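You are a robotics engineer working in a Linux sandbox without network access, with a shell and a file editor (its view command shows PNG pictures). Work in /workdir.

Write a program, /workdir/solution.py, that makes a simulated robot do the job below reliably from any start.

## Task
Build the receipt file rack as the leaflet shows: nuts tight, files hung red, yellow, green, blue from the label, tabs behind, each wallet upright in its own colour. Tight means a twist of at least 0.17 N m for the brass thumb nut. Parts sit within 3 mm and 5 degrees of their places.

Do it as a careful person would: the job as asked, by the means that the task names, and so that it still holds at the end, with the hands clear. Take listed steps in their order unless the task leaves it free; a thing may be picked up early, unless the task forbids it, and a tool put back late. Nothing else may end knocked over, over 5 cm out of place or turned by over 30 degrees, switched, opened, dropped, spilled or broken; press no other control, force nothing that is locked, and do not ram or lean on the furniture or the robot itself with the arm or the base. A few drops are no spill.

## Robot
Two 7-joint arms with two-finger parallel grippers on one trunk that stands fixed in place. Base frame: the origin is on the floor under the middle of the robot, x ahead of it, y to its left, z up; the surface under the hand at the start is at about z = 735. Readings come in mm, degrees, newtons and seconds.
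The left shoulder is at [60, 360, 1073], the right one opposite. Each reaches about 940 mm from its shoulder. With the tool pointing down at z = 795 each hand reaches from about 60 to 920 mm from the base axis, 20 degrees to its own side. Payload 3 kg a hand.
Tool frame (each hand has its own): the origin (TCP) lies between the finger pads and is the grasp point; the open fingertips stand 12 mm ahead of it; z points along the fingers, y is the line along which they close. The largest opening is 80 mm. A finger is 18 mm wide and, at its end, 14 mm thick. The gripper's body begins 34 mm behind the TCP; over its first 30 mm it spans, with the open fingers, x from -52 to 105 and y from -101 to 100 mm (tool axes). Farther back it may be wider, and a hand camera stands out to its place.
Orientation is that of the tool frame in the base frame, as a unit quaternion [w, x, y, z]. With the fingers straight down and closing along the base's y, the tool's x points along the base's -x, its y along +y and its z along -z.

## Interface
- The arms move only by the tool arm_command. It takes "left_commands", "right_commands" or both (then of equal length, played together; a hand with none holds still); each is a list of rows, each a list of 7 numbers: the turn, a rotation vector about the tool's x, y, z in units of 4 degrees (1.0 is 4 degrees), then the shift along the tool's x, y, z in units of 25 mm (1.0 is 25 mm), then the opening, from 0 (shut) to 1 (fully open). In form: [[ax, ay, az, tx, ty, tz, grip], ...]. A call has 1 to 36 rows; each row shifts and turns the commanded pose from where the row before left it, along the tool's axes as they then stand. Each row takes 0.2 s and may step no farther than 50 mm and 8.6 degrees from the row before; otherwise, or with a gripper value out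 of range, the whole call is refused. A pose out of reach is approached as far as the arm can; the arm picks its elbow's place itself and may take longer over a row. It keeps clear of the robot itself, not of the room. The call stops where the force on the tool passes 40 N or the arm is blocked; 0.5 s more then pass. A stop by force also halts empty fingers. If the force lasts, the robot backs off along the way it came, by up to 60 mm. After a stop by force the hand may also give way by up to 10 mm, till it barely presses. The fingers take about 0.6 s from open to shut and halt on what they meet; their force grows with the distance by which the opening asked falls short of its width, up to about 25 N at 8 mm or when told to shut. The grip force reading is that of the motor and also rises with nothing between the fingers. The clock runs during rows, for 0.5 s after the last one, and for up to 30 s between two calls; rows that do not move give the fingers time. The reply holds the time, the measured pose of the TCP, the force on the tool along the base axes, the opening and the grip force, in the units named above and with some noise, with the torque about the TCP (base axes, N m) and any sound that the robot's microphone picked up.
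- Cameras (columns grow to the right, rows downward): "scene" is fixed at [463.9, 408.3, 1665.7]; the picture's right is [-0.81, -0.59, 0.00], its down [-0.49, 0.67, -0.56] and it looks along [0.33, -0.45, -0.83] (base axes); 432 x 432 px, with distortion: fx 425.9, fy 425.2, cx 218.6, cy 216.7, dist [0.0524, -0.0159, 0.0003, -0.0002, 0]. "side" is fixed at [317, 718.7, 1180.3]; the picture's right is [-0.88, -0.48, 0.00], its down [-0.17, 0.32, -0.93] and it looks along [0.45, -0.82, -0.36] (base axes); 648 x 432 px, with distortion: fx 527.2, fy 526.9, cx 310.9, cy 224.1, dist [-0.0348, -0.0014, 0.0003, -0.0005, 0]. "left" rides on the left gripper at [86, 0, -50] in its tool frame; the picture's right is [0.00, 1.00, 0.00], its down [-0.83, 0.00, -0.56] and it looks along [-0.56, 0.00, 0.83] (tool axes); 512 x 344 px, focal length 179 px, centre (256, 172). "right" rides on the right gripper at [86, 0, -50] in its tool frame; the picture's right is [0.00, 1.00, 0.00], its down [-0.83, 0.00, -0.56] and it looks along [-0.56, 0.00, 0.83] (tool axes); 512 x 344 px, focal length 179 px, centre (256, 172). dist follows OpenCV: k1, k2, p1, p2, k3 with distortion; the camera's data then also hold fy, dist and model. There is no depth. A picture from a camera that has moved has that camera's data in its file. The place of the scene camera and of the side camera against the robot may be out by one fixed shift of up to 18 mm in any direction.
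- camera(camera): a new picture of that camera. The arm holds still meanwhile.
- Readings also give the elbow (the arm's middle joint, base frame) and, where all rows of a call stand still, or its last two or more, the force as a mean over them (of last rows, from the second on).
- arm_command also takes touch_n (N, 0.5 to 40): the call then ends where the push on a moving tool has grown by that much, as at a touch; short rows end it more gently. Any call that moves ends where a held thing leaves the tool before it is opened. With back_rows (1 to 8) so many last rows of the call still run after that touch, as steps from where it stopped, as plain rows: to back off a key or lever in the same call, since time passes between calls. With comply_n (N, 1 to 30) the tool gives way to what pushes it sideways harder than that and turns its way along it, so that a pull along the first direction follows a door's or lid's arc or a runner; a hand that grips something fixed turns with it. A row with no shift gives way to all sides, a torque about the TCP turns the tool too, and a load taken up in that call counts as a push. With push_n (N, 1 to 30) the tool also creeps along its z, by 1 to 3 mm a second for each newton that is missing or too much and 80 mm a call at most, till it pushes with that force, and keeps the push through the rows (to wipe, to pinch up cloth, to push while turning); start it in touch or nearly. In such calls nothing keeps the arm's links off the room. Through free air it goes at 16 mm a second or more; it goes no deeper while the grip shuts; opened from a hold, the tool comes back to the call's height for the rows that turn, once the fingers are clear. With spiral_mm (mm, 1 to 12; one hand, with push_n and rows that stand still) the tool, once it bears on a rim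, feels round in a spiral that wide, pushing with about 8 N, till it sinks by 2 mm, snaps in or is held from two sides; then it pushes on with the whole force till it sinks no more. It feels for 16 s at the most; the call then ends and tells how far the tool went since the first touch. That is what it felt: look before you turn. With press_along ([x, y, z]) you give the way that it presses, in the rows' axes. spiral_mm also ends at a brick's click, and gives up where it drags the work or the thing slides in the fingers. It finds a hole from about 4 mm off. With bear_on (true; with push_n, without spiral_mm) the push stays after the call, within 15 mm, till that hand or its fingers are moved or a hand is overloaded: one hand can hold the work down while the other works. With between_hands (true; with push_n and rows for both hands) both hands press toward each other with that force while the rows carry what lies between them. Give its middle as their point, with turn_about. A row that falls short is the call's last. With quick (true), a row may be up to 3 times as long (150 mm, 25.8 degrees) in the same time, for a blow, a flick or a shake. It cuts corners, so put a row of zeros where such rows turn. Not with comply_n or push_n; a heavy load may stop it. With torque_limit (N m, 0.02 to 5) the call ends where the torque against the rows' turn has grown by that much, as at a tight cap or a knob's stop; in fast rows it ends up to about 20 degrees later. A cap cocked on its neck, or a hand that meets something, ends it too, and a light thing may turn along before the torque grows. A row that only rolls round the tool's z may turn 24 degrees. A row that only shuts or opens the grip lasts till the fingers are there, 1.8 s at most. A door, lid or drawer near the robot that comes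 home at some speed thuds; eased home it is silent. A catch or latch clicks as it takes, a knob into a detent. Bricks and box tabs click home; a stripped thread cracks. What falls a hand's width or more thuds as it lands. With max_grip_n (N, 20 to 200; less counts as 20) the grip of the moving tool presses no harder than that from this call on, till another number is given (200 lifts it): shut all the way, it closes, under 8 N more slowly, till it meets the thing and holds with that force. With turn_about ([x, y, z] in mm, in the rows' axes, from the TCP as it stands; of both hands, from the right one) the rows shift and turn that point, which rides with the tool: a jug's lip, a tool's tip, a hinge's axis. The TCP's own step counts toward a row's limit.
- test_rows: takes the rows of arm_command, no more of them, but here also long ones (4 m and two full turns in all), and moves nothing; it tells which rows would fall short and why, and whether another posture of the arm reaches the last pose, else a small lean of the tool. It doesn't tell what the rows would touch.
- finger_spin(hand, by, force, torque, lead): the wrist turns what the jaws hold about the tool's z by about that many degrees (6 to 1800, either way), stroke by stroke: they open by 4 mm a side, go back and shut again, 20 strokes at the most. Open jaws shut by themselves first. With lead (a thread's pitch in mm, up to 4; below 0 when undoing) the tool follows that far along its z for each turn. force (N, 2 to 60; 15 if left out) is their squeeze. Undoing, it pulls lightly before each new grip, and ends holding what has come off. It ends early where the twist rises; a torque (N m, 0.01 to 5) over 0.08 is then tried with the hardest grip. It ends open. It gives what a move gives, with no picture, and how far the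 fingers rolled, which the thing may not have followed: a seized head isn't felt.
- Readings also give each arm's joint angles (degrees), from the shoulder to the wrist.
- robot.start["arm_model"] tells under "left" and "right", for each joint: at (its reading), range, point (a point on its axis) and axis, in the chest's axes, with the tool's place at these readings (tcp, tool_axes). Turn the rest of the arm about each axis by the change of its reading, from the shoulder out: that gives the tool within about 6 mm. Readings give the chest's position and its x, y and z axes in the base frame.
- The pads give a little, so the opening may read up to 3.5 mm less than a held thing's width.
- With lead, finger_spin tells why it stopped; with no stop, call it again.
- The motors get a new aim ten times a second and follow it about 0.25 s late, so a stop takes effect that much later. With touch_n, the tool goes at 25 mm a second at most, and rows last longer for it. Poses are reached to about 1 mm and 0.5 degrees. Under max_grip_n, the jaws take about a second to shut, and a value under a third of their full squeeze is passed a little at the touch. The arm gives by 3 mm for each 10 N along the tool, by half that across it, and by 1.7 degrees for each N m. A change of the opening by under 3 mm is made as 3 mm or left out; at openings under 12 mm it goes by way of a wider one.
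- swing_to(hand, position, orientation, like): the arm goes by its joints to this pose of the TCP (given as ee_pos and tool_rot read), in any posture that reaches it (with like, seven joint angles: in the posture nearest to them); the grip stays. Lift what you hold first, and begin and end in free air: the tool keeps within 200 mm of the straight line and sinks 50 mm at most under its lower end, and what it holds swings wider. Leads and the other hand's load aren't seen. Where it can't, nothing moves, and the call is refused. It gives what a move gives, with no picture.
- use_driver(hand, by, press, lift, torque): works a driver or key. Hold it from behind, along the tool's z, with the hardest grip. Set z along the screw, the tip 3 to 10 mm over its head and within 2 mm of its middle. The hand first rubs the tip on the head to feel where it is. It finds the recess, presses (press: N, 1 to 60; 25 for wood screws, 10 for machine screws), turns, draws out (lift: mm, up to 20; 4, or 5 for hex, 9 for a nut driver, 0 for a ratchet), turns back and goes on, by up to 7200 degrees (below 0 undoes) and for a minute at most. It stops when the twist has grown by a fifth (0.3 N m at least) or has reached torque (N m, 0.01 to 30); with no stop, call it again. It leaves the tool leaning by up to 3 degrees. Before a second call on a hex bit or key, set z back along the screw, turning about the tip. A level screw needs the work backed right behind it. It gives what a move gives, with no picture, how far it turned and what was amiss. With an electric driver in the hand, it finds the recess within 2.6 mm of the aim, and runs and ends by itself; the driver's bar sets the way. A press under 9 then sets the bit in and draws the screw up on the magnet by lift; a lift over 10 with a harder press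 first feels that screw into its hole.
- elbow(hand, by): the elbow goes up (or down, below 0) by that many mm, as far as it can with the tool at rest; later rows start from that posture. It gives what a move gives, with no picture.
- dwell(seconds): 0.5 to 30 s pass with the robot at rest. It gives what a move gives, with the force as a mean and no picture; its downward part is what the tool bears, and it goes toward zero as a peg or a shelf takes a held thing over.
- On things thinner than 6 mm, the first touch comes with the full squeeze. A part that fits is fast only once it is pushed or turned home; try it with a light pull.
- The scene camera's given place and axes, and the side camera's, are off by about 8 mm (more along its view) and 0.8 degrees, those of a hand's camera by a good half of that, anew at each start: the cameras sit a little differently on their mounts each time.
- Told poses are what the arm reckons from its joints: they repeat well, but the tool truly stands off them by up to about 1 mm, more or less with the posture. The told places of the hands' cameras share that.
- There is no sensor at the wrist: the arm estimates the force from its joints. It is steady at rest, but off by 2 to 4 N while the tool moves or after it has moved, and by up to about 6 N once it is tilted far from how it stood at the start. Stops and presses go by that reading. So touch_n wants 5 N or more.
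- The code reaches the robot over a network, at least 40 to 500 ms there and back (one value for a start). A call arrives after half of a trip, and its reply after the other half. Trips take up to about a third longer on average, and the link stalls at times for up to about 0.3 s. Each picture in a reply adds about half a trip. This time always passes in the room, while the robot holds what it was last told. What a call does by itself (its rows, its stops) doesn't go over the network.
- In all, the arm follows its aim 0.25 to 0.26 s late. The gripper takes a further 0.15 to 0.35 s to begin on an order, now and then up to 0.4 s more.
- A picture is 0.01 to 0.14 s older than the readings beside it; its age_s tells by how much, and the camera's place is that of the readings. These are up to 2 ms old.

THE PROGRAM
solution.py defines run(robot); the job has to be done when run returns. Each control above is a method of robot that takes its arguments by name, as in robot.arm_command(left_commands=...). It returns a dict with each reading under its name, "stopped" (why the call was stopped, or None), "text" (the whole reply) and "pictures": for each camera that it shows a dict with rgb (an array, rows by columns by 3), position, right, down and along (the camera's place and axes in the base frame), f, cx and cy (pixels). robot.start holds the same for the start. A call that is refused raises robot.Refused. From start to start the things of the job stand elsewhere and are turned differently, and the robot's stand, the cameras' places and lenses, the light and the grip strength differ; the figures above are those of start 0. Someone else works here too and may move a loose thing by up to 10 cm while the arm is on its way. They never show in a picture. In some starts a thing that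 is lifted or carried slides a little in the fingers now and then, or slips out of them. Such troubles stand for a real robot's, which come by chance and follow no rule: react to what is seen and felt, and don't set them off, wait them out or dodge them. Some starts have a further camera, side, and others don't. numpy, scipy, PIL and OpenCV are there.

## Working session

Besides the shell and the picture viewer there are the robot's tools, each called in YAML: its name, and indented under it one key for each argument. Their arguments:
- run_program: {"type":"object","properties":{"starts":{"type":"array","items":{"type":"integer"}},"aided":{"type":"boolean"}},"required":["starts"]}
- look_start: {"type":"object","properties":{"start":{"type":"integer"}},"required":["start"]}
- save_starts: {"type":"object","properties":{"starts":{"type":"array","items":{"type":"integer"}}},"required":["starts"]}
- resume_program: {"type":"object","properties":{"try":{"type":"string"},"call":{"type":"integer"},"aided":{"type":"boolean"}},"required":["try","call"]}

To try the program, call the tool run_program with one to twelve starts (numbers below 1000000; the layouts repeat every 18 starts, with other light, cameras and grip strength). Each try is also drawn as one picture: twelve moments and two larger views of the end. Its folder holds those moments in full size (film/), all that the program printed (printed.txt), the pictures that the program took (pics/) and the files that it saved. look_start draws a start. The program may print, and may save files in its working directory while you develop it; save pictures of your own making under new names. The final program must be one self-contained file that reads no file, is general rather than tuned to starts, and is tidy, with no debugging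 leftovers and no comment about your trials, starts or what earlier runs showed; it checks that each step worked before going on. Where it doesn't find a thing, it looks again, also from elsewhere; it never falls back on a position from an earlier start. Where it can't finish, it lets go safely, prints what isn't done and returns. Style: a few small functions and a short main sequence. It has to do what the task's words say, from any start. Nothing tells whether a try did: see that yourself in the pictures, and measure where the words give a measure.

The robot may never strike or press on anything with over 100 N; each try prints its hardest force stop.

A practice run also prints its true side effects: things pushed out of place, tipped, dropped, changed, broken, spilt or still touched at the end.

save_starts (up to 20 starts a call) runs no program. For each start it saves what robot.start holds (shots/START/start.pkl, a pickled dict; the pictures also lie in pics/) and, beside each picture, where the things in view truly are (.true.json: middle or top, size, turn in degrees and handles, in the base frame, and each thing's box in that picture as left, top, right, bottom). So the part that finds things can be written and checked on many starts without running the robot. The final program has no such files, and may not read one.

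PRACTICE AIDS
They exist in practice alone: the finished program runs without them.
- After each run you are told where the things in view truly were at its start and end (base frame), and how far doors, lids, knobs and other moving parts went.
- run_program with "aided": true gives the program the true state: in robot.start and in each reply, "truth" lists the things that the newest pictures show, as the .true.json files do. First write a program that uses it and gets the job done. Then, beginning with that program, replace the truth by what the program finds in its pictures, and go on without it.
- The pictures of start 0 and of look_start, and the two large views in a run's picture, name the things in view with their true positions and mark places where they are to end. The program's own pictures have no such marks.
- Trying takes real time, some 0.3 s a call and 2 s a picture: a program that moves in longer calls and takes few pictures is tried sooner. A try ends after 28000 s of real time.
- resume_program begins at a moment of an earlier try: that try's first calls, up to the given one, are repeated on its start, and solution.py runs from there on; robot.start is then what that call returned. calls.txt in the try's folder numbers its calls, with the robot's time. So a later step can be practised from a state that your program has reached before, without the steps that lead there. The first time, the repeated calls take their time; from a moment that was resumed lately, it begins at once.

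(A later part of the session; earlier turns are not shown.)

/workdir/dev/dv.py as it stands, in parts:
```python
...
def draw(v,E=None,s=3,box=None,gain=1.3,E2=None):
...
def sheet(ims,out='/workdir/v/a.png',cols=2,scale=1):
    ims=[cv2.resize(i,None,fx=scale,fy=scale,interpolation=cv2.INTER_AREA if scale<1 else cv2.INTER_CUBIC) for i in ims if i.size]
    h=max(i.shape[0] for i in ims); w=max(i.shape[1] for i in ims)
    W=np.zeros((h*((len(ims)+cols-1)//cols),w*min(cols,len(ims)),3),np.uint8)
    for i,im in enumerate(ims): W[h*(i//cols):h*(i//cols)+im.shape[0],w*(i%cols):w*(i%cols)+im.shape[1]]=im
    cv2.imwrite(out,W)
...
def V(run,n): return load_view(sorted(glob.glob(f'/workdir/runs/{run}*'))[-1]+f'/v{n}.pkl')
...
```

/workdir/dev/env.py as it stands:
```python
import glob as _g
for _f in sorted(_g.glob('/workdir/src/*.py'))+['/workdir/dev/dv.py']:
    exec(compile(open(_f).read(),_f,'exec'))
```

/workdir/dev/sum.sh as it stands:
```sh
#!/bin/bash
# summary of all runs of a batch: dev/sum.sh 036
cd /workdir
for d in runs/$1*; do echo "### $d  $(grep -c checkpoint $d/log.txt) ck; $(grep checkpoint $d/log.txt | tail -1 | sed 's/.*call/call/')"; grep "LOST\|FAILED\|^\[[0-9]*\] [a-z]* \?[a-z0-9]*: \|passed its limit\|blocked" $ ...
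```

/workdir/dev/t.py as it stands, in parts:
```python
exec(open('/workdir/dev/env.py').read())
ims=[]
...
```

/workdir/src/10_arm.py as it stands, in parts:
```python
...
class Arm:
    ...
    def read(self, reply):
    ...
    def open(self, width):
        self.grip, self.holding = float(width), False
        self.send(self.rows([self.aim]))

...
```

run_program:
  starts: [18,20,22,26,23,24,25,27,30,28]
  aided: true

```text
start 18: the program ran to its end; ended at 1626 s after 774 calls; force stops 0; side effects: fr wallet blue is still touched; picture: runs/037_start18/film.png
truly, at the start (base frame, mm): granite weight middle [614.0, -413.0, 759.0], turned -114.0 degrees; square post middle [720.0, -268.0, 826.0], turned -90.0 degrees; square post middle [775.0, -268.0, 826.0], turned -90.0 degrees; square post middle [830.0, -268.0, 826.0], turned -90.0 degrees; square post middle [885.0, -268.0, 826.0], turned -90.0 degrees; file rail middle [610.0, -86.0, 755.0], turned -90.0 degrees; file rail middle [657.0, -86.0, 755.0], turned -90.0 degrees; red receipt file middle [795.0, 187.0, 817.0], turned 0.0 degrees; red paper wallet middle [810.0, -383.0, 812.0], turned 0.0 degrees; yellow receipt file middle [795.0, 319.0, 817.0], turned 0.0 degrees; yellow paper wallet middle [810.0, -487.0, 812.0], turned 0.0 degrees; green receipt file middle [795.0, 121.0, 817.0], turned 0.0 degrees; green paper wallet middle [810.0, -331.0, 812.0], turned 0.0 degrees; blue receipt file middle [795.0, 253.0, 817.0], turned 0.0 degrees; blue paper wallet middle [810.0, -435.0, 812.0], turned 0.0 degrees; brass thumb nut middle [630.0, 279.0, 751.0], turned -90.0 degrees
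truly, at the end (base frame, mm): granite weight middle [802.0, -88.0, 765.0], turned -90.0 degrees; square post middle [854.0, 18.0, 832.0], turned -92.0 degrees; square post middle [690.0, 18.0, 832.0], turned -93.0 degrees; square post middle [690.0, -194.0, 832.0], turned -93.0 degrees; square post middle [854.0, -194.0, 832.0], turned -92.0 degrees; file rail middle [772.0, -194.0, 905.0], turned -179.0 degrees; file rail middle [773.0, 18.0, 905.0], turned 1.0 degrees; red receipt file middle [721.0, -89.0, 863.0], turned -90.0 degrees; red paper wallet middle [810.0, -383.0, 812.0], turned 0.0 degrees; yellow receipt file middle [754.0, -87.0, 863.0], turned -90.0 degrees; yellow paper wallet middle [810.0, -487.0, 812.0], turned 0.0 degrees; green receipt file middle [789.0, -87.0, 863.0], turned -90.0 degrees; green paper wallet middle [810.0, -331.0, 812.0], turned 0.0 degrees; blue receipt file middle [822.0, -88.0, 863.0], turned -90.0 degrees; blue paper wallet middle [810.0, -434.0, 1026.0], turned 0.0 degrees; brass thumb nut middle [690.0, -194.0, 915.0], turned -62.0 degrees
blue file: the blue file does not slide to its place
blue file: the blue file is not in sight
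yellow file: the yellow file does not slide to its place
yellow file: the yellow file is not in sight
FAILED StopIteration()

start 20: the program ran to its end; ended at 1636 s after 833 calls; force stops 0; side effects: fr wallet blue is still touched; picture: runs/037_start20/film.png
truly, at the start (base frame, mm): granite weight middle [663.0, -397.0, 759.0], turned -99.0 degrees; square post middle [720.0, -268.0, 826.0], turned -90.0 degrees; square post middle [775.0, -268.0, 826.0], turned -90.0 degrees; square post middle [830.0, -268.0, 826.0], turned -90.0 degrees; square post middle [885.0, -268.0, 826.0], turned -90.0 degrees; file rail middle [610.0, -86.0, 755.0], turned -90.0 degrees; file rail middle [657.0, -86.0, 755.0], turned -90.0 degrees; red receipt file middle [795.0, 187.0, 817.0], turned 0.0 degrees; red paper wallet middle [810.0, -383.0, 812.0], turned 0.0 degrees; yellow receipt file middle [795.0, 319.0, 817.0], turned 0.0 degrees; yellow paper wallet middle [810.0, -487.0, 812.0], turned 0.0 degrees; green receipt file middle [795.0, 121.0, 817.0], turned 0.0 degrees; green paper wallet middle [810.0, -331.0, 812.0], turned 0.0 degrees; blue receipt file middle [795.0, 253.0, 817.0], turned 0.0 degrees; blue paper wallet middle [810.0, -435.0, 812.0], turned 0.0 degrees; brass thumb nut middle [639.0, 283.0, 751.0], turned -100.0 degrees
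truly, at the end (base frame, mm): granite weight middle [802.0, -88.0, 765.0], turned 90.0 degrees; square post middle [856.0, 18.0, 832.0], turned -93.0 degrees; square post middle [692.0, 20.0, 832.0], turned -94.0 degrees; square post middle [690.0, -193.0, 832.0], turned -94.0 degrees; square post middle [853.0, -194.0, 832.0], turned -93.0 degrees; file rail middle [771.0, -193.0, 905.0], turned -180.0 degrees; file rail middle [775.0, 19.0, 905.0], turned 0.0 degrees; red receipt file middle [721.0, -88.0, 863.0], turned -91.0 degrees; red paper wallet middle [810.0, -383.0, 812.0], turned 0.0 degrees; yellow receipt file middle [755.0, -87.0, 863.0], turned -91.0 degrees; yellow paper wallet middle [810.0, -487.0, 812.0], turned 0.0 degrees; green receipt file middle [789.0, -88.0, 863.0], turned -91.0 degrees; green paper wallet middle [810.0, -331.0, 812.0], turned 0.0 degrees; blue receipt file middle [823.0, -89.0, 863.0], turned -91.0 degrees; blue paper wallet middle [810.0, -435.0, 1026.0], turned 0.0 degrees; brass thumb nut middle [853.0, -194.0, 915.0], turned -64.0 degrees
weight: a part is not where it was seen
nut 1: the fingers came down on the nut
blue file: the blue file does not slide to its place
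blue file: the blue file is not in sight
FAILED StopIteration()

start 22: the program ran to its end; ended at 281 s after 210 calls; force stops 0; side effects: fr post3 is still touched; picture: runs/037_start22/film.png
truly, at the start (base frame, mm): granite weight middle [645.0, -433.0, 759.0], turned -115.0 degrees; square post middle [720.0, -218.0, 826.0], turned -90.0 degrees; square post middle [775.0, -218.0, 826.0], turned -90.0 degrees; square post middle [830.0, -218.0, 826.0], turned -90.0 degrees; square post middle [885.0, -218.0, 826.0], turned -90.0 degrees; file rail middle [610.0, -36.0, 755.0], turned -90.0 degrees; file rail middle [657.0, -36.0, 755.0], turned -90.0 degrees; red receipt file middle [795.0, 237.0, 817.0], turned 0.0 degrees; red paper wallet middle [810.0, -333.0, 812.0], turned 0.0 degrees; yellow receipt file middle [795.0, 369.0, 817.0], turned 0.0 degrees; yellow paper wallet middle [810.0, -437.0, 812.0], turned 0.0 degrees; green receipt file middle [795.0, 171.0, 817.0], turned 0.0 degrees; green paper wallet middle [810.0, -281.0, 812.0], turned 0.0 degrees; blue receipt file middle [795.0, 303.0, 817.0], turned 0.0 degrees; blue paper wallet middle [810.0, -385.0, 812.0], turned 0.0 degrees; brass thumb nut middle [630.0, 329.0, 751.0], turned -90.0 degrees
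truly, at the end (base frame, mm): granite weight middle [802.0, -39.0, 765.0], turned -90.0 degrees; square post middle [855.0, 67.0, 832.0], turned -90.0 degrees; square post middle [690.0, 67.0, 832.0], turned -90.0 degrees; square post middle [690.0, -144.0, 832.0], turned -90.0 degrees; square post middle [880.0, -144.0, 840.0], turned -90.0 degrees; file rail middle [610.0, -36.0, 755.0], turned -90.0 degrees; file rail middle [657.0, -36.0, 755.0], turned -90.0 degrees; red receipt file middle [795.0, 237.0, 817.0], turned 0.0 degrees; red paper wallet middle [810.0, -333.0, 812.0], turned 0.0 degrees; yellow receipt file middle [795.0, 369.0, 817.0], turned 0.0 degrees; yellow paper wallet middle [810.0, -437.0, 812.0], turned 0.0 degrees; green receipt file middle [795.0, 171.0, 817.0], turned 0.0 degrees; green paper wallet middle [810.0, -281.0, 812.0], turned 0.0 degrees; blue receipt file middle [795.0, 303.0, 817.0], turned 0.0 degrees; blue paper wallet middle [810.0, -385.0, 812.0], turned 0.0 degrees; brass thumb nut middle [630.0, 329.0, 751.0], turned -90.0 degrees
post 4: the post cannot be made out in the fingers
FAILED Trouble('the post cannot be made out in the fingers')

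start 26: the program ran to its end; ended at 198 s after 128 calls; force stops 0; side effects: fr post0 is still touched; picture: runs/037_start26/film.png
truly, at the start (base frame, mm): granite weight middle [623.0, -286.0, 759.0], turned -12.0 degrees; square post middle [720.0, -118.0, 826.0], turned -90.0 degrees; square post middle [775.0, -118.0, 826.0], turned -90.0 degrees; square post middle [830.0, -118.0, 826.0], turned -90.0 degrees; square post middle [885.0, -118.0, 826.0], turned -90.0 degrees; file rail middle [610.0, 64.0, 755.0], turned -90.0 degrees; file rail middle [657.0, 64.0, 755.0], turned -90.0 degrees; red receipt file middle [795.0, 337.0, 817.0], turned 0.0 degrees; red paper wallet middle [810.0, -233.0, 812.0], turned 0.0 degrees; yellow receipt file middle [795.0, 469.0, 817.0], turned 0.0 degrees; yellow paper wallet middle [810.0, -337.0, 812.0], turned 0.0 degrees; green receipt file middle [795.0, 271.0, 817.0], turned 0.0 degrees; green paper wallet middle [810.0, -181.0, 812.0], turned 0.0 degrees; blue receipt file middle [795.0, 403.0, 817.0], turned 0.0 degrees; blue paper wallet middle [810.0, -285.0, 812.0], turned 0.0 degrees; brass thumb nut middle [630.0, 429.0, 751.0], turned -90.0 degrees
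truly, at the end (base frame, mm): granite weight middle [801.0, 62.0, 765.0], turned 90.0 degrees; square post middle [692.0, 169.0, 854.0], turned -90.0 degrees; square post middle [775.0, -118.0, 826.0], turned -90.0 degrees; square post middle [830.0, -118.0, 826.0], turned -90.0 degrees; square post middle [885.0, -118.0, 826.0], turned -90.0 degrees; file rail middle [610.0, 64.0, 755.0], turned -90.0 degrees; file rail middle [657.0, 64.0, 755.0], turned -90.0 degrees; red receipt file middle [795.0, 337.0, 817.0], turned 0.0 degrees; red paper wallet middle [810.0, -233.0, 812.0], turned 0.0 degrees; yellow receipt file middle [795.0, 469.0, 817.0], turned 0.0 degrees; yellow paper wallet middle [810.0, -337.0, 812.0], turned 0.0 degrees; green receipt file middle [795.0, 271.0, 817.0], turned 0.0 degrees; green paper wallet middle [810.0, -181.0, 812.0], turned 0.0 degrees; blue receipt file middle [795.0, 403.0, 817.0], turned 0.0 degrees; blue paper wallet middle [810.0, -285.0, 812.0], turned 0.0 degrees; brass thumb nut middle [630.0, 429.0, 751.0], turned -90.0 degrees
post 1: a post does not go into its socket
FAILED Trouble('a post does not go into its socket')

start 23: the program ran to its end; ended at 336 s after 225 calls; force stops 0; side effects: fr rail0 is still touched; picture: runs/037_start23/film.png
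truly, at the start (base frame, mm): granite weight middle [626.0, -325.0, 759.0], turned 152.0 degrees; square post middle [720.0, -168.0, 826.0], turned -90.0 degrees; square post middle [775.0, -168.0, 826.0], turned -90.0 degrees; square post middle [830.0, -168.0, 826.0], turned -90.0 degrees; square post middle [885.0, -168.0, 826.0], turned -90.0 degrees; file rail middle [610.0, 14.0, 755.0], turned -90.0 degrees; file rail middle [657.0, 14.0, 755.0], turned -90.0 degrees; red receipt file middle [795.0, 287.0, 817.0], turned 0.0 degrees; red paper wallet middle [810.0, -283.0, 812.0], turned 0.0 degrees; yellow receipt file middle [795.0, 419.0, 817.0], turned 0.0 degrees; yellow paper wallet middle [810.0, -387.0, 812.0], turned 0.0 degrees; green receipt file middle [795.0, 221.0, 817.0], turned 0.0 degrees; green paper wallet middle [810.0, -231.0, 812.0], turned 0.0 degrees; blue receipt file middle [795.0, 353.0, 817.0], turned 0.0 degrees; blue paper wallet middle [810.0, -335.0, 812.0], turned 0.0 degrees; brass thumb nut middle [630.0, 379.0, 751.0], turned -90.0 degrees
truly, at the end (base frame, mm): granite weight middle [803.0, 11.0, 765.0], turned -90.0 degrees; square post middle [854.0, 118.0, 832.0], turned -90.0 degrees; square post middle [690.0, 118.0, 832.0], turned -90.0 degrees; square post middle [690.0, -94.0, 832.0], turned -90.0 degrees; square post middle [854.0, -94.0, 832.0], turned -90.0 degrees; file rail middle [773.0, -93.0, 922.0], turned -180.0 degrees; file rail middle [657.0, 14.0, 755.0], turned -90.0 degrees; red receipt file middle [795.0, 287.0, 817.0], turned 0.0 degrees; red paper wallet middle [810.0, -283.0, 812.0], turned 0.0 degrees; yellow receipt file middle [795.0, 419.0, 817.0], turned 0.0 degrees; yellow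 paper wallet middle [810.0, -387.0, 812.0], turned 0.0 degrees; green receipt file middle [795.0, 221.0, 817.0], turned 0.0 degrees; green paper wallet middle [810.0, -231.0, 812.0], turned 0.0 degrees; blue receipt file middle [795.0, 353.0, 817.0], turned 0.0 degrees; blue paper wallet middle [810.0, -335.0, 812.0], turned 0.0 degrees; brass thumb nut middle [630.0, 379.0, 751.0], turned -90.0 degrees
rail r: a rail does not go over its studs
FAILED Trouble('a rail does not go over its studs')

start 24: the program ran to its end; ended at 1449 s after 786 calls; force stops 0; side effects: none; picture: runs/037_start24/film.png
truly, at the start (base frame, mm): granite weight middle [644.0, -354.0, 759.0], turned 119.0 degrees; square post middle [720.0, -168.0, 826.0], turned -90.0 degrees; square post middle [775.0, -168.0, 826.0], turned -90.0 degrees; square post middle [830.0, -168.0, 826.0], turned -90.0 degrees; square post middle [885.0, -168.0, 826.0], turned -90.0 degrees; file rail middle [610.0, 14.0, 755.0], turned -90.0 degrees; file rail middle [657.0, 14.0, 755.0], turned -90.0 degrees; red receipt file middle [795.0, 287.0, 817.0], turned 0.0 degrees; red paper wallet middle [810.0, -283.0, 812.0], turned 0.0 degrees; yellow receipt file middle [795.0, 419.0, 817.0], turned 0.0 degrees; yellow paper wallet middle [810.0, -387.0, 812.0], turned 0.0 degrees; green receipt file middle [795.0, 221.0, 817.0], turned 0.0 degrees; green paper wallet middle [810.0, -231.0, 812.0], turned 0.0 degrees; blue receipt file middle [795.0, 353.0, 817.0], turned 0.0 degrees; blue paper wallet middle [810.0, -335.0, 812.0], turned 0.0 degrees; brass thumb nut middle [642.0, 397.0, 751.0], turned 102.0 degrees
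truly, at the end (base frame, mm): granite weight middle [802.0, 12.0, 765.0], turned -90.0 degrees; square post middle [854.0, 118.0, 832.0], turned -92.0 degrees; square post middle [691.0, 119.0, 832.0], turned -93.0 degrees; square post middle [690.0, -93.0, 832.0], turned -93.0 degrees; square post middle [854.0, -94.0, 832.0], turned -92.0 degrees; file rail middle [771.0, -93.0, 905.0], turned -179.0 degrees; file rail middle [773.0, 118.0, 905.0], turned 1.0 degrees; red receipt file middle [721.0, 12.0, 863.0], turned -90.0 degrees; red paper wallet middle [722.0, 10.0, 862.0], turned 90.0 degrees; yellow receipt file middle [754.0, 12.0, 863.0], turned -90.0 degrees; yellow paper wallet middle [756.0, 10.0, 862.0], turned 90.0 degrees; green receipt file middle [789.0, 13.0, 863.0], turned -90.0 degrees; green paper wallet middle [790.0, 10.0, 862.0], turned 90.0 degrees; blue receipt file middle [824.0, 13.0, 863.0], turned -90.0 degrees; blue paper wallet middle [824.0, 11.0, 862.0], turned 90.0 degrees; brass thumb nut middle [690.0, -93.0, 915.0], turned 146.0 degrees
nut 4: the grip closed to 0.0 mm on a part of 21.81178695022383 mm

start 25: the program ran to its end; ended at 766 s after 367 calls; force stops 0; side effects: none; picture: runs/037_start25/film.png
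truly, at the start (base frame, mm): granite weight middle [617.0, -306.0, 759.0], turned -13.0 degrees; square post middle [720.0, -168.0, 826.0], turned -90.0 degrees; square post middle [775.0, -168.0, 826.0], turned -90.0 degrees; square post middle [830.0, -168.0, 826.0], turned -90.0 degrees; square post middle [885.0, -168.0, 826.0], turned -90.0 degrees; file rail middle [610.0, 14.0, 755.0], turned -90.0 degrees; file rail middle [657.0, 14.0, 755.0], turned -90.0 degrees; red receipt file middle [795.0, 287.0, 817.0], turned 0.0 degrees; red paper wallet middle [810.0, -283.0, 812.0], turned 0.0 degrees; yellow receipt file middle [795.0, 419.0, 817.0], turned 0.0 degrees; yellow paper wallet middle [810.0, -387.0, 812.0], turned 0.0 degrees; green receipt file middle [795.0, 221.0, 817.0], turned 0.0 degrees; green paper wallet middle [810.0, -231.0, 812.0], turned 0.0 degrees; blue receipt file middle [795.0, 353.0, 817.0], turned 0.0 degrees; blue paper wallet middle [810.0, -335.0, 812.0], turned 0.0 degrees; brass thumb nut middle [630.0, 379.0, 751.0], turned -90.0 degrees
truly, at the end (base frame, mm): granite weight middle [801.0, 12.0, 765.0], turned 90.0 degrees; square post middle [854.0, 118.0, 832.0], turned -93.0 degrees; square post middle [690.0, 118.0, 832.0], turned -90.0 degrees; square post middle [690.0, -94.0, 832.0], turned -90.0 degrees; square post middle [854.0, -94.0, 832.0], turned -90.0 degrees; file rail middle [772.0, -93.0, 905.0], turned 180.0 degrees; file rail middle [772.0, 117.0, 905.0], turned 1.0 degrees; red receipt file middle [795.0, 287.0, 817.0], turned 0.0 degrees; red paper wallet middle [810.0, -283.0, 812.0], turned 0.0 degrees; yellow receipt file middle [795.0, 419.0, 817.0], turned 0.0 degrees; yellow paper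 wallet middle [810.0, -387.0, 812.0], turned 0.0 degrees; green receipt file middle [795.0, 221.0, 817.0], turned 0.0 degrees; green paper wallet middle [810.0, -231.0, 812.0], turned 0.0 degrees; blue receipt file middle [795.0, 353.0, 817.0], turned 0.0 degrees; blue paper wallet middle [810.0, -335.0, 812.0], turned 0.0 degrees; brass thumb nut middle [630.0, 379.0, 751.0], turned -90.0 degrees
nut 2: the grip closed to 0.0 mm on a part of 21.81178695022383 mm
nut 2: the part slipped out of the fingers
FAILED Trouble('too many tries')

start 27: the program ran to its end; ended at 1752 s after 895 calls; force stops 0; side effects: none; picture: runs/037_start27/film.png
truly, at the start (base frame, mm): granite weight middle [634.0, -324.0, 759.0], turned 3.0 degrees; square post middle [720.0, -168.0, 826.0], turned -90.0 degrees; square post middle [775.0, -168.0, 826.0], turned -90.0 degrees; square post middle [830.0, -168.0, 826.0], turned -90.0 degrees; square post middle [885.0, -168.0, 826.0], turned -90.0 degrees; file rail middle [610.0, 14.0, 755.0], turned -90.0 degrees; file rail middle [657.0, 14.0, 755.0], turned -90.0 degrees; red receipt file middle [795.0, 287.0, 817.0], turned 0.0 degrees; red paper wallet middle [810.0, -283.0, 812.0], turned 0.0 degrees; yellow receipt file middle [795.0, 419.0, 817.0], turned 0.0 degrees; yellow paper wallet middle [810.0, -387.0, 812.0], turned 0.0 degrees; green receipt file middle [795.0, 221.0, 817.0], turned 0.0 degrees; green paper wallet middle [810.0, -231.0, 812.0], turned 0.0 degrees; blue receipt file middle [795.0, 353.0, 817.0], turned 0.0 degrees; blue paper wallet middle [810.0, -335.0, 812.0], turned 0.0 degrees; brass thumb nut middle [618.0, 398.0, 751.0], turned 65.0 degrees
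truly, at the end (base frame, mm): granite weight middle [801.0, 12.0, 765.0], turned 90.0 degrees; square post middle [855.0, 118.0, 832.0], turned -92.0 degrees; square post middle [690.0, 119.0, 832.0], turned -93.0 degrees; square post middle [689.0, -93.0, 832.0], turned -93.0 degrees; square post middle [854.0, -94.0, 832.0], turned -92.0 degrees; file rail middle [772.0, -93.0, 905.0], turned -179.0 degrees; file rail middle [773.0, 119.0, 905.0], turned 1.0 degrees; red receipt file middle [721.0, 13.0, 863.0], turned -90.0 degrees; red paper wallet middle [810.0, -349.0, 761.0], turned 0.0 degrees; yellow receipt file middle [754.0, 14.0, 863.0], turned -90.0 degrees; yellow paper wallet middle [754.0, 13.0, 862.0], turned 90.0 degrees; green receipt file middle [788.0, 13.0, 863.0], turned -90.0 degrees; green paper wallet middle [789.0, 12.0, 862.0], turned 90.0 degrees; blue receipt file middle [822.0, 13.0, 863.0], turned -90.0 degrees; blue paper wallet middle [822.0, 12.0, 862.0], turned 90.0 degrees; brass thumb nut middle [689.0, -93.0, 915.0], turned 9.0 degrees
red wallet: the part slipped out of the fingers
red wallet: the red wallet is not in sight

start 30: the program ran to its end; ended at 1564 s after 815 calls; force stops 0; side effects: fr wallet yellow is still touched; picture: runs/037_start30/film.png
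truly, at the start (base frame, mm): granite weight middle [640.0, -326.0, 759.0], turned -90.0 degrees; square post middle [720.0, -218.0, 826.0], turned -90.0 degrees; square post middle [775.0, -218.0, 826.0], turned -90.0 degrees; square post middle [830.0, -218.0, 826.0], turned -90.0 degrees; square post middle [885.0, -218.0, 826.0], turned -90.0 degrees; file rail middle [610.0, -36.0, 755.0], turned -90.0 degrees; file rail middle [657.0, -36.0, 755.0], turned -90.0 degrees; red receipt file middle [795.0, 237.0, 817.0], turned 0.0 degrees; red paper wallet middle [810.0, -333.0, 812.0], turned 0.0 degrees; yellow receipt file middle [795.0, 369.0, 817.0], turned 0.0 degrees; yellow paper wallet middle [810.0, -437.0, 812.0], turned 0.0 degrees; green receipt file middle [795.0, 171.0, 817.0], turned 0.0 degrees; green paper wallet middle [810.0, -281.0, 812.0], turned 0.0 degrees; blue receipt file middle [795.0, 303.0, 817.0], turned 0.0 degrees; blue paper wallet middle [810.0, -385.0, 812.0], turned 0.0 degrees; brass thumb nut middle [630.0, 329.0, 751.0], turned -90.0 degrees
truly, at the end (base frame, mm): granite weight middle [803.0, -37.0, 765.0], turned 90.0 degrees; square post middle [854.0, 69.0, 832.0], turned -92.0 degrees; square post middle [691.0, 69.0, 832.0], turned -92.0 degrees; square post middle [690.0, -143.0, 832.0], turned -93.0 degrees; square post middle [854.0, -143.0, 832.0], turned -93.0 degrees; file rail middle [771.0, -142.0, 905.0], turned -179.0 degrees; file rail middle [772.0, 69.0, 905.0], turned 1.0 degrees; red receipt file middle [720.0, -38.0, 863.0], turned -90.0 degrees; red paper wallet middle [810.0, -333.0, 812.0], turned 0.0 degrees; yellow receipt file middle [754.0, -37.0, 863.0], turned -90.0 degrees; yellow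 paper wallet middle [811.0, -437.0, 1027.0], turned 0.0 degrees; green receipt file middle [788.0, -37.0, 863.0], turned -90.0 degrees; green paper wallet middle [788.0, -38.0, 862.0], turned 90.0 degrees; blue receipt file middle [822.0, -36.0, 863.0], turned -90.0 degrees; blue paper wallet middle [823.0, -36.0, 862.0], turned 90.0 degrees; brass thumb nut middle [691.0, 69.0, 915.0], turned -95.0 degrees
nut 1: the fingers came down on the nut
yellow file: the yellow file does not slide to its place
yellow file: the yellow file is not in sight
FAILED StopIteration()

start 28: the program ran to its end; ended at 266 s after 204 calls; force stops 0; side effects: fr post3 is still touched; picture: runs/037_start28/film.png
truly, at the start (base frame, mm): granite weight middle [644.0, -322.0, 759.0], turned 55.0 degrees; square post middle [720.0, -168.0, 826.0], turned -90.0 degrees; square post middle [775.0, -168.0, 826.0], turned -90.0 degrees; square post middle [830.0, -168.0, 826.0], turned -90.0 degrees; square post middle [885.0, -168.0, 826.0], turned -90.0 degrees; file rail middle [610.0, 14.0, 755.0], turned -90.0 degrees; file rail middle [657.0, 14.0, 755.0], turned -90.0 degrees; red receipt file middle [795.0, 287.0, 817.0], turned 0.0 degrees; red paper wallet middle [810.0, -283.0, 812.0], turned 0.0 degrees; yellow receipt file middle [795.0, 419.0, 817.0], turned 0.0 degrees; yellow paper wallet middle [810.0, -387.0, 812.0], turned 0.0 degrees; green receipt file middle [795.0, 221.0, 817.0], turned 0.0 degrees; green paper wallet middle [810.0, -231.0, 812.0], turned 0.0 degrees; blue receipt file middle [795.0, 353.0, 817.0], turned 0.0 degrees; blue paper wallet middle [810.0, -335.0, 812.0], turned 0.0 degrees; brass thumb nut middle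 [630.0, 379.0, 751.0], turned -90.0 degrees
truly, at the end (base frame, mm): granite weight middle [803.0, 13.0, 765.0], turned 90.0 degrees; square post middle [854.0, 119.0, 832.0], turned -90.0 degrees; square post middle [690.0, 119.0, 832.0], turned -90.0 degrees; square post middle [690.0, -93.0, 832.0], turned -90.0 degrees; square post middle [858.0, -105.0, 843.0], turned -91.0 degrees; file rail middle [610.0, 14.0, 755.0], turned -90.0 degrees; file rail middle [657.0, 14.0, 755.0], turned -90.0 degrees; red receipt file middle [795.0, 287.0, 817.0], turned 0.0 degrees; red paper wallet middle [810.0, -283.0, 812.0], turned 0.0 degrees; yellow receipt file middle [795.0, 419.0, 817.0], turned 0.0 degrees; yellow paper wallet middle [810.0, -387.0, 812.0], turned 0.0 degrees; green receipt file middle [795.0, 221.0, 817.0], turned 0.0 degrees; green paper wallet middle [810.0, -231.0, 812.0], turned 0.0 degrees; blue receipt file middle [795.0, 353.0, 817.0], turned 0.0 degrees; blue paper wallet middle [810.0, -335.0, 812.0], turned 0.0 degrees; brass thumb nut middle [630.0, 379.0, 751.0], turned -90.0 degrees
post 4: the post cannot be made out in the fingers
FAILED Trouble('the post cannot be made out in the fingers')
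```

```bash
cd /workdir; dev/sum.sh 037 200
```

```text
### runs/037_start18  19 ck; call 774 t 1626.0
[569] blue file: the blue file does not slide to its place
[591] blue file: the blue file is not in sight
[691] yellow file: the yellow file does not slide to its place
[713] yellow file: the yellow file is not in sight
[768] FAILED StopIteration()
### runs/037_start20  19 ck; call 833 t 1635.7
[63] weight: a part is not where it was seen
[273] nut 1: the fingers came down on the nut
[670] blue file: the blue file does not slide to its place
[692] blue file: the blue file is not in sight
[827] FAILED StopIteration()
### runs/037_start22  8 ck; call 210 t 281.4
[197] post 4: the post cannot be made out in the fingers
[204] FAILED Trouble('the post cannot be made out in the fingers')
### runs/037_start23  9 ck; call 225 t 335.8
[212] rail r: a rail does not go over its studs
[219] FAILED Trouble('a rail does not go over its studs')
### runs/037_start24  23 ck; call 786 t 1449.4
[453] nut 4: the grip closed to 0.0 mm on a part of 21.81178695022383 mm
### runs/037_start25  12 ck; call 367 t 765.7
[331] nut 2: the grip closed to 0.0 mm on a part of 21.81178695022383 mm
[352] LOST nut [670.59 171.11 960.63 -13.16  -0.24   0.07] 0.0 after 4.0 [ 40.59 -93.59 200.5 ]
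[352] nut 2: the part slipped out of the fingers
[361] FAILED Trouble('too many tries')
### runs/037_start26  5 ck; call 128 t 197.7
[115] post 1: a post does not go into its socket
[122] FAILED Trouble('a post does not go into its socket')
### runs/037_start27  23 ck; call 895 t 1751.9
[865] LOST red wallet [ 810.44 -282.14 1041.32    0.29    0.02    0.15] 0.0 after 3.3 [ 64.8    0.33 162.03]
[865] red wallet: the part slipped out of the fingers
[884] red wallet: the red wallet is not in sight
### runs/037_start28  8 ck; call 204 t 266.2
[191] post 4: the post cannot be made out in the fingers
[198] FAILED Trouble('the post cannot be made out in the fingers')
### runs/037_start30  21 ck; call 815 t 1563.9
[251] nut 1: the fingers came down on the nut
[677] yellow file: the yellow file does not slide to its place
[699] yellow file: the yellow file is not in sight
[809] FAILED StopIteration()
```

```bash
cd /workdir; s(){ echo "#### $1"; awk -v a=$2 -v b=$3 '{n=substr($1,2)+0; if(n>=a&&n<=b) print}' runs/037_start$1/log.txt | cut -c1-190; }; s 18 548 569; s 22 186 197; s 28 180 191; s 26 95 115; s 23 192 212
```

```text
#### 18
[548] file 548 [-44.42   0.69 148.99 -89.94   0.25   0.13] 0.94 0.69
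[550]   l 27 touch_n=8 at [793.   -87.9  913.68] err [-0.65 -0.1  -0.28] [ 0.1 -0.  -0.2] f [-3.7  0.1 -0.4] t [ 0.13 -0.55  0.  ] w 80.0 
[554] file 554 [ 49.65   0.11 149.   -90.19   0.     0.11] 0.95 0.75
[556]   l 3 touch_n=8 at [792.4  -87.7  913.88] err [-1.27  0.1  -0.1 ] [ 0.  -0.1 -0.3] f [-4.4  1.4 -1.7] t [ 0.06 -0.51 -0.22] w 80.0 
[560] file 560 [ 49.8    0.02 149.   -90.26   0.    -0.  ] 0.95 0.62
[562]   l 3 touch_n=8 at [791.9  -87.8  913.98] err [-1.71 -0.    0.02] [ 0.  -0.2 -0.2] f [-3.8  0.  -1.2] t [ 0.07 -0.48 -0.05] w 80.0 
[566] file 566 [ 49.74   0.09 149.   -90.26   0.03  -0.  ] 0.95 0.68
[568]   l 3 touch_n=8 at [792.1  -88.   913.98] err [-1.53 -0.2  -0.01] [-0.1 -0.1  0.1] f [-3.3  1.3 -1.9] t [-0.04 -0.38 -0.13] w 80.0 
[569] blue file: the blue file does not slide to its place
[569]   where set_file:1045 <- <lambda>:1101 <- attempt:1108
#### 22
[189] sight post 189 [-1.02 -0.24  8.29  0.   10.79  0.13] 0.62
[189] base 189 [771.91 -40.28 766.03  -0.07] 1.0
[192]   r 9 touch_n=5 at [ 840.21 -144.96  897.68] err [-0.29 -0.34 14.85] [-0.2  0.  -0.4] f [-0.5  1.7  0.9] t [-0.11 -0.18  0.12] w 10.9 row 3 (right hand): TOUCH; the commanded pose now 
[193]   r 4 push_n=10 spiral_mm=3 at [ 843.11 -139.96  885.18] err [  2.62   4.69 -12.5 ] [-0.3 -0.1 -0. ] f [0.3 1.6 0.5] t [-0.13 -0.09  0.02] w 10.9 row 4 (right hand): it sank and bears 
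[193]    TEXT the right tool went since the first touch: [2.9, 5.1, -12.6]
[194]   r 4 push_n=15 at [ 843.91 -139.76  872.58] err [  0.8   0.2 -12.6] [-0.  -0.1 -0. ] f [0.3 2.  1.4] t [-0.17 -0.28  0.22] w 10.9 
[194] post rest -8.26
[197] sight post 197 [ 3.99  0.46  8.28 -0.01 11.76  0.53] 0.39
[197] post 4: the post cannot be made out in the fingers
[197]   where sight:561 <- plant_post:753 <- set_post:772 <- <lambda>:1095 <- attempt:1108
#### 28
[184] post 184 [-0.17 -0.42 -0.04  0.01] 0.91
[191] sight post 191 [ 9.89 -0.15 -2.24 -0.   -6.25 -0.25] 0.28
[191] post 4: the post cannot be made out in the fingers
[191]   where sight:561 <- plant_post:753 <- set_post:772 <- <lambda>:1095 <- attempt:1108
#### 26
[96]   r 9 touch_n=5 at [690.33 167.95 890.79] err [0.57 0.09 3.45] [ 0.1 -0.1  0.1] f [ 1.5 -1.  -0.2] t [-0.04  0.23 -0.1 ] w 11.7 row 9 (right hand): TOUCH; the commanded pose now lies on
[97]   r 4 push_n=10 spiral_mm=3 at [688.53 168.15 889.69] err [-1.28  0.28 -1.1 ] [ 0.2 -0.6 -0.7] f [ 2.7 -3.3  8.7] t [-0.12  0.19 -0.13] w 11.7 
[97]    TEXT the right tool went since the first touch: [-2.1, -0.3, -1.1]
[98]   r 4 push_n=15 at [688.43 168.65 889.59] err [-1.38  0.78 -0.1 ] [ 0.1 -0.6 -0.1] f [ 1.9 -2.6 14.1] t [-0.16  0.19 -0.1 ] w 11.7 
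[98] post rest 4.24
[102] sight post 102 [-0.69 -0.17 -0.07  0.01 -0.25  0.26] 1.02
[102] base 102 [771.7   61.56 765.98   0.  ] 0.99
[105]   r 9 touch_n=5 at [689.93 167.95 889.79] err [-0.41  0.07  2.33] [-0.1 -0.  -0.1] f [2.8 0.8 5.4] t [-0.28  0.46 -0.13] w 11.7 
[106]   r 4 push_n=15 at [690.43 168.65 889.49] err [0.09 0.77 2.03] [ 0.  -0.1 -0.1] f [ 1.5 -0.7 13.2] t [-0.21  0.58 -0.05] w 11.7 
[106] post rest 4.07
[110] sight post 110 [-1.64  0.08 -1.43  0.01  0.14 -0.26] 0.98
[110] base 110 [771.74  61.87 765.98   0.09] 1.0
[112]   r 9 touch_n=5 at [691.83 167.35 889.69] err [-0.03 -0.72  0.87] [ 0.   0.3 -0.2] f [3.2 1.  2.6] t [-0.14  0.29 -0.08] w 11.7 
[113]   r 4 push_n=15 at [692.03 168.75 889.49] err [0.17 0.68 0.67] [ 0.1  0.2 -0.3] f [ 1.7 -0.6 14.4] t [-0.33  0.43 -0.09] w 11.7 
[113] post rest 2.64
[115] post 1: a post does not go into its socket
[115]   where plant_post:765 <- set_post:772 <- <lambda>:1095 <- attempt:1108
#### 23
[194]   r 8 touch_n=5 at [774.66 -94.58 908.32] err [ 0.05 -0.68  1.96] [ 0.2  0.4 -0.4] f [-1.3 -0.7  2.8] t [-0.11  0.32  0.  ] w 13.3 
[195]   r 4 push_n=10 at [775.46 -94.28 908.22] err [ 0.85 -0.38  1.86] [ 0.3  0.1 -0.4] f [-2.1 -0.4  9.1] t [-0.05  0.19  0.04] w 12.9 
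[195] rail rest 2.91
[199] sight rail 199 [ 0.75  0.29  0.21 -0.15 -1.61 -0.17] 0.71
[199] base 199 [773.01  12.7  766.03  -0.18] 1.0
[201]   r 8 touch_n=5 at [774.36 -93.38 909.72] err [-0.04  0.66  3.54] [-0.1  0.2 -0. ] f [-1.7  1.1 -2. ] t [-0.24 -0.15 -0.11] w 12.9 row 8 (right hand): TOUCH; the commanded pose now lie
[202]   r 4 push_n=10 spiral_mm=2 at [774.46 -91.78 908.12] err [ 0.1   2.29 -1.6 ] [ 0.3  0.1 -1.1] f [-3.2 -1.4  5.7] t [-0.01 -0.05 -0.07] w 13.3 
[202]    TEXT the right tool went since the first touch: [-0.2, 2.0, -0.1]
[203]   r 4 push_n=10 at [774.66 -91.68 908.12] err [0.3  2.39 0.  ] [ 0.3  0.1 -0. ] f [-3.2 -0.8 10.5] t [ 0.13  0.16 -0.02] w 13.3 
[203] rail rest 2.98
[207] sight rail 207 [-0.48  0.14  0.26 -0.28 -1.75 -0.04] 0.78
[207] base 207 [772.7   12.89 766.03  -0.2 ] 1.0
[209]   r 8 touch_n=5 at [773.96 -92.68 908.42] err [-0.59  1.27  2.42] [0.  0.2 0. ] f [-1.4  0.1  3.3] t [-0.18  0.39  0.07] w 13.3 
[210]   r 4 push_n=10 at [774.86 -93.18 908.12] err [0.31 0.77 2.12] [ 0.1 -0.2  0.1] f [-1.7  0.2  8.7] t [-0.21  0.27  0.  ] w 13.3 
[210] rail rest 3.17
[212] rail r: a rail does not go over its studs
[212]   where lay_rail:825 <- set_rail:830 <- <lambda>:1097 <- attempt:1108
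```

```bash
cd /workdir; s(){ echo "#### $1"; awk -v a=$2 -v b=$3 '{n=substr($1,2)+0; if(n>=a&&n<=b) print}' runs/037_start$1/log.txt | cut -c1-190; }; s 20 40 63; s 20 262 273; s 30 240 251; s 24 440 453;  s 25 320 331; cat > dev/s.sh <<'E'
#!/bin/bash
# dev/s.sh 037_start18 from to
awk -v a=$2 -v b=$3 '{n=substr($1,2)+0; if(n>=a&&n<=b) print}' /workdir/runs/$1/log.txt | cut -c1-${4:-180}
E
chmod +x dev/s.sh
```

```text
#### 20
[42] calibrate [-0.08 -2.61 -1.76 -0.42  0.16 -0.35 -0.06  0.55  0.21  0.05] 0.97
[43] == checkpoint 1 call 43 t 57.7
[45]   r 7 touch_n=5.0 at [823.86 -86.75 771.39] err [-0.27  0.06  0.41] [-0.3  0.1 -0.1] f [ 0.4 -0.2  0.3] t [0.04 0.16 0.16] w 80.0 
[46]   r 15 touch_n=20 at [783.26 -86.85 773.09] err [ 2.14 -0.03  2.12] [-0.2 -0.2 -0.2] f [ 8.3 -0.1  1.2] t [ 0.28  0.14 -0.01] w 80.0 
[49] base 49 [772.35 -86.56 766.     0.03] 1.0
[50] == checkpoint 2 call 50 t 69.7
[53] base 53 [772.06 -86.57 766.01   0.03] 1.0
[57] locate weight 57 [ 663.93 -397.82  774.     80.89] 0.95 0.96
[61] locate weight 61 [ 663.87 -398.33  774.    -98.99] 1.0 0.95
[63]   r 12 touch_n=5 at [ 663.96 -397.85  779.99] err [0.08 0.49 0.33] [-0.1  0.1 -0. ] f [ 0.7  0.4 -0.3] t [0.07 0.12 0.26] w 0.0 
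[63] weight: a part is not where it was seen
[63]   where probe:573 <- drag:579 <- take_weight:665 <- set_weight:695 <- attempt:1108
#### 20
[262] == checkpoint 9 call 262 t 388.3
[267] locate nut 267 [623.11 203.49 758.     0.02] 0.99 0.84
[270] locate nut 270 [623.02 203.33 758.     0.01] 0.98 0.73
[273]   l 4 touch_n=6 at [623.   203.6  771.56] err [-0.    0.28 11.09] [ 0.1 -0.1  0.1] f [-1.8 -1.9 -0.5] t [ 0.22 -0.4   0.07] w 36.3 row 4 (left hand): TOUCH; the commanded pose now lies
[273] nut 1: the fingers came down on the nut
[273]   where grasp:537 <- take_nut:853 <- fetch_nut:858 <- set_nut:953 <- <lambda>:1099 <- attempt:1108
#### 30
[241] == checkpoint 9 call 241 t 360.6
[246] locate nut 246 [625.94 287.89 758.     0.38] 0.92 0.77
[249] locate nut 249 [626.   287.41 758.     0.36] 1.0 0.84
[251]   l 4 touch_n=6 at [625.1  288.1  771.92] err [-0.87  0.69 11.45] [ 0.2  0.  -0.2] f [-1.8  0.2  0.7] t [ 0.07 -0.06 -0.05] w 36.1 row 3 (left hand): TOUCH; the commanded pose now lies
[251] nut 1: the fingers came down on the nut
[251]   where grasp:537 <- take_nut:853 <- fetch_nut:858 <- set_nut:953 <- <lambda>:1099 <- attempt:1108
#### 24
[440] twist [-0.14 -0.28 -0.27 -0.29 -0.38 -0.47 -0.4  -0.26] -0.1
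[442] == checkpoint 12 call 442 t 921.5
[447] locate nut 447 [641.9  396.17 758.    -0.15] 0.93 0.84
[450] locate nut 450 [642.38 396.26 758.    -0.16] 1.0 0.89
[452]   l 5 touch_n=6 at [642.   396.4  760.44] err [-0.34  0.16 -0.1 ] [ 0.2  0.  -0.1] f [-1.4  0.4 -0.8] t [ 0.11 -0.22  0.03] w 36.2 
[453] nut 4: the grip closed to 0.0 mm on a part of 21.81178695022383 mm
[453]   where shut:196 <- grasp:538 <- take_nut:853 <- fetch_nut:858 <- set_nut:953 <- <lambda>:1099 <- attempt:1108
#### 25
[320] == checkpoint 10 call 320 t 705.4
[324] locate nut 324 [629.96 206.9  758.    -0.32] 0.99 0.73
[327] locate nut 327 [630.02 206.46 758.    -0.45] 1.0 0.89
[330]   l 4 touch_n=6 at [629.9  206.6  760.53] err [-0.14  0.11 -0.  ] [ 0.1 -0.1 -0.2] f [ 1.8 -0.6  3. ] t [-0.12  0.23 -0.17] w 36.6 
[331] nut 2: the grip closed to 0.0 mm on a part of 21.81178695022383 mm
[331]   where shut:196 <- grasp:538 <- take_nut:853 <- fetch_nut:858 <- set_nut:953 <- <lambda>:1099 <- attempt:1108
```

```bash
cd /workdir; dev/s.sh 037_start26 84 95; dev/s.sh 037_start23 180 192; dev/s.sh 037_start22 180 187; python3 - <<'E'
exec(open('/workdir/dev/env.py').read())
ims=[]
for r,n in (('037_start22',189),('037_start22',197),('037_start28',191),('037_start26',102),('037_start23',199),('037_start28',184)):
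    im=draw(V(r,n),s=1,gain=1.4); cv2.putText(im,r[-2:]+' '+str(n),(4,16),0,.5,(0,255,255)); ims.append(im)
sheet(ims,cols=3)
E
```

```text
[86] post 86 [-1.01 -0.12 -0.13  0.06] 0.8
[93] sight post 93 [ 0.25 -0.23  5.63  0.01 -0.57 -0.02] 1.0
[93] base 93 [771.81  61.57 765.98  -0.05] 1.0
[183] locate rail 183 [610.44  14.1  758.    90.06] 1.0 0.98
[185]   r 5 touch_n=6 at [609.76  14.32 758.32] err [-0.67  0.19  0.3 ] [ 0.2  0.3 -0.3] f [-2.1 -0.1  0.4] t [-0.22  0.01 -0.23] w 25.9 
[191] sight rail 191 [-2.25  0.47  2.8   0.27 -2.    0.01] 0.82
[191] base 191 [772.69  12.57 766.03  -0.25] 0.98
[180] sight post 180 [10.84 -1.37  3.53  0.01 -2.72 -0.57] 0.64
[180] base 180 [771.91 -40.51 766.03   0.09] 1.0
[183]   r 9 touch_n=5 at [ 844.21 -145.56  900.68] err [ 0.25 -0.68 11.68] [-0.4 -0.1  0.2] f [1.2 2.7 1.1] t [-0.04  0.    0.03] w 10.9 row 6 (right hand): TOUCH; the commanded po
[184]   r 4 push_n=10 spiral_mm=3 at [ 843.51 -145.76  894.88] err [-0.45 -0.9  -5.8 ] [-0.  -0.2  1.7] f [0.1 2.5 0.4] t [-0.23 -0.07 -0.08] w 10.9 row 4 (right hand): it sank and
[184]    TEXT the right tool went since the first touch: [-0.6, -0.4, -5.7]
[185]   r 4 push_n=15 at [ 844.21 -144.36  894.18] err [ 0.7  1.4 -0.7] [-0.  -0.6  0.1] f [-4.8  1.6 14.3] t [-0.24  0.02 -0.08] w 10.9 
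[185] post rest 7.16
```

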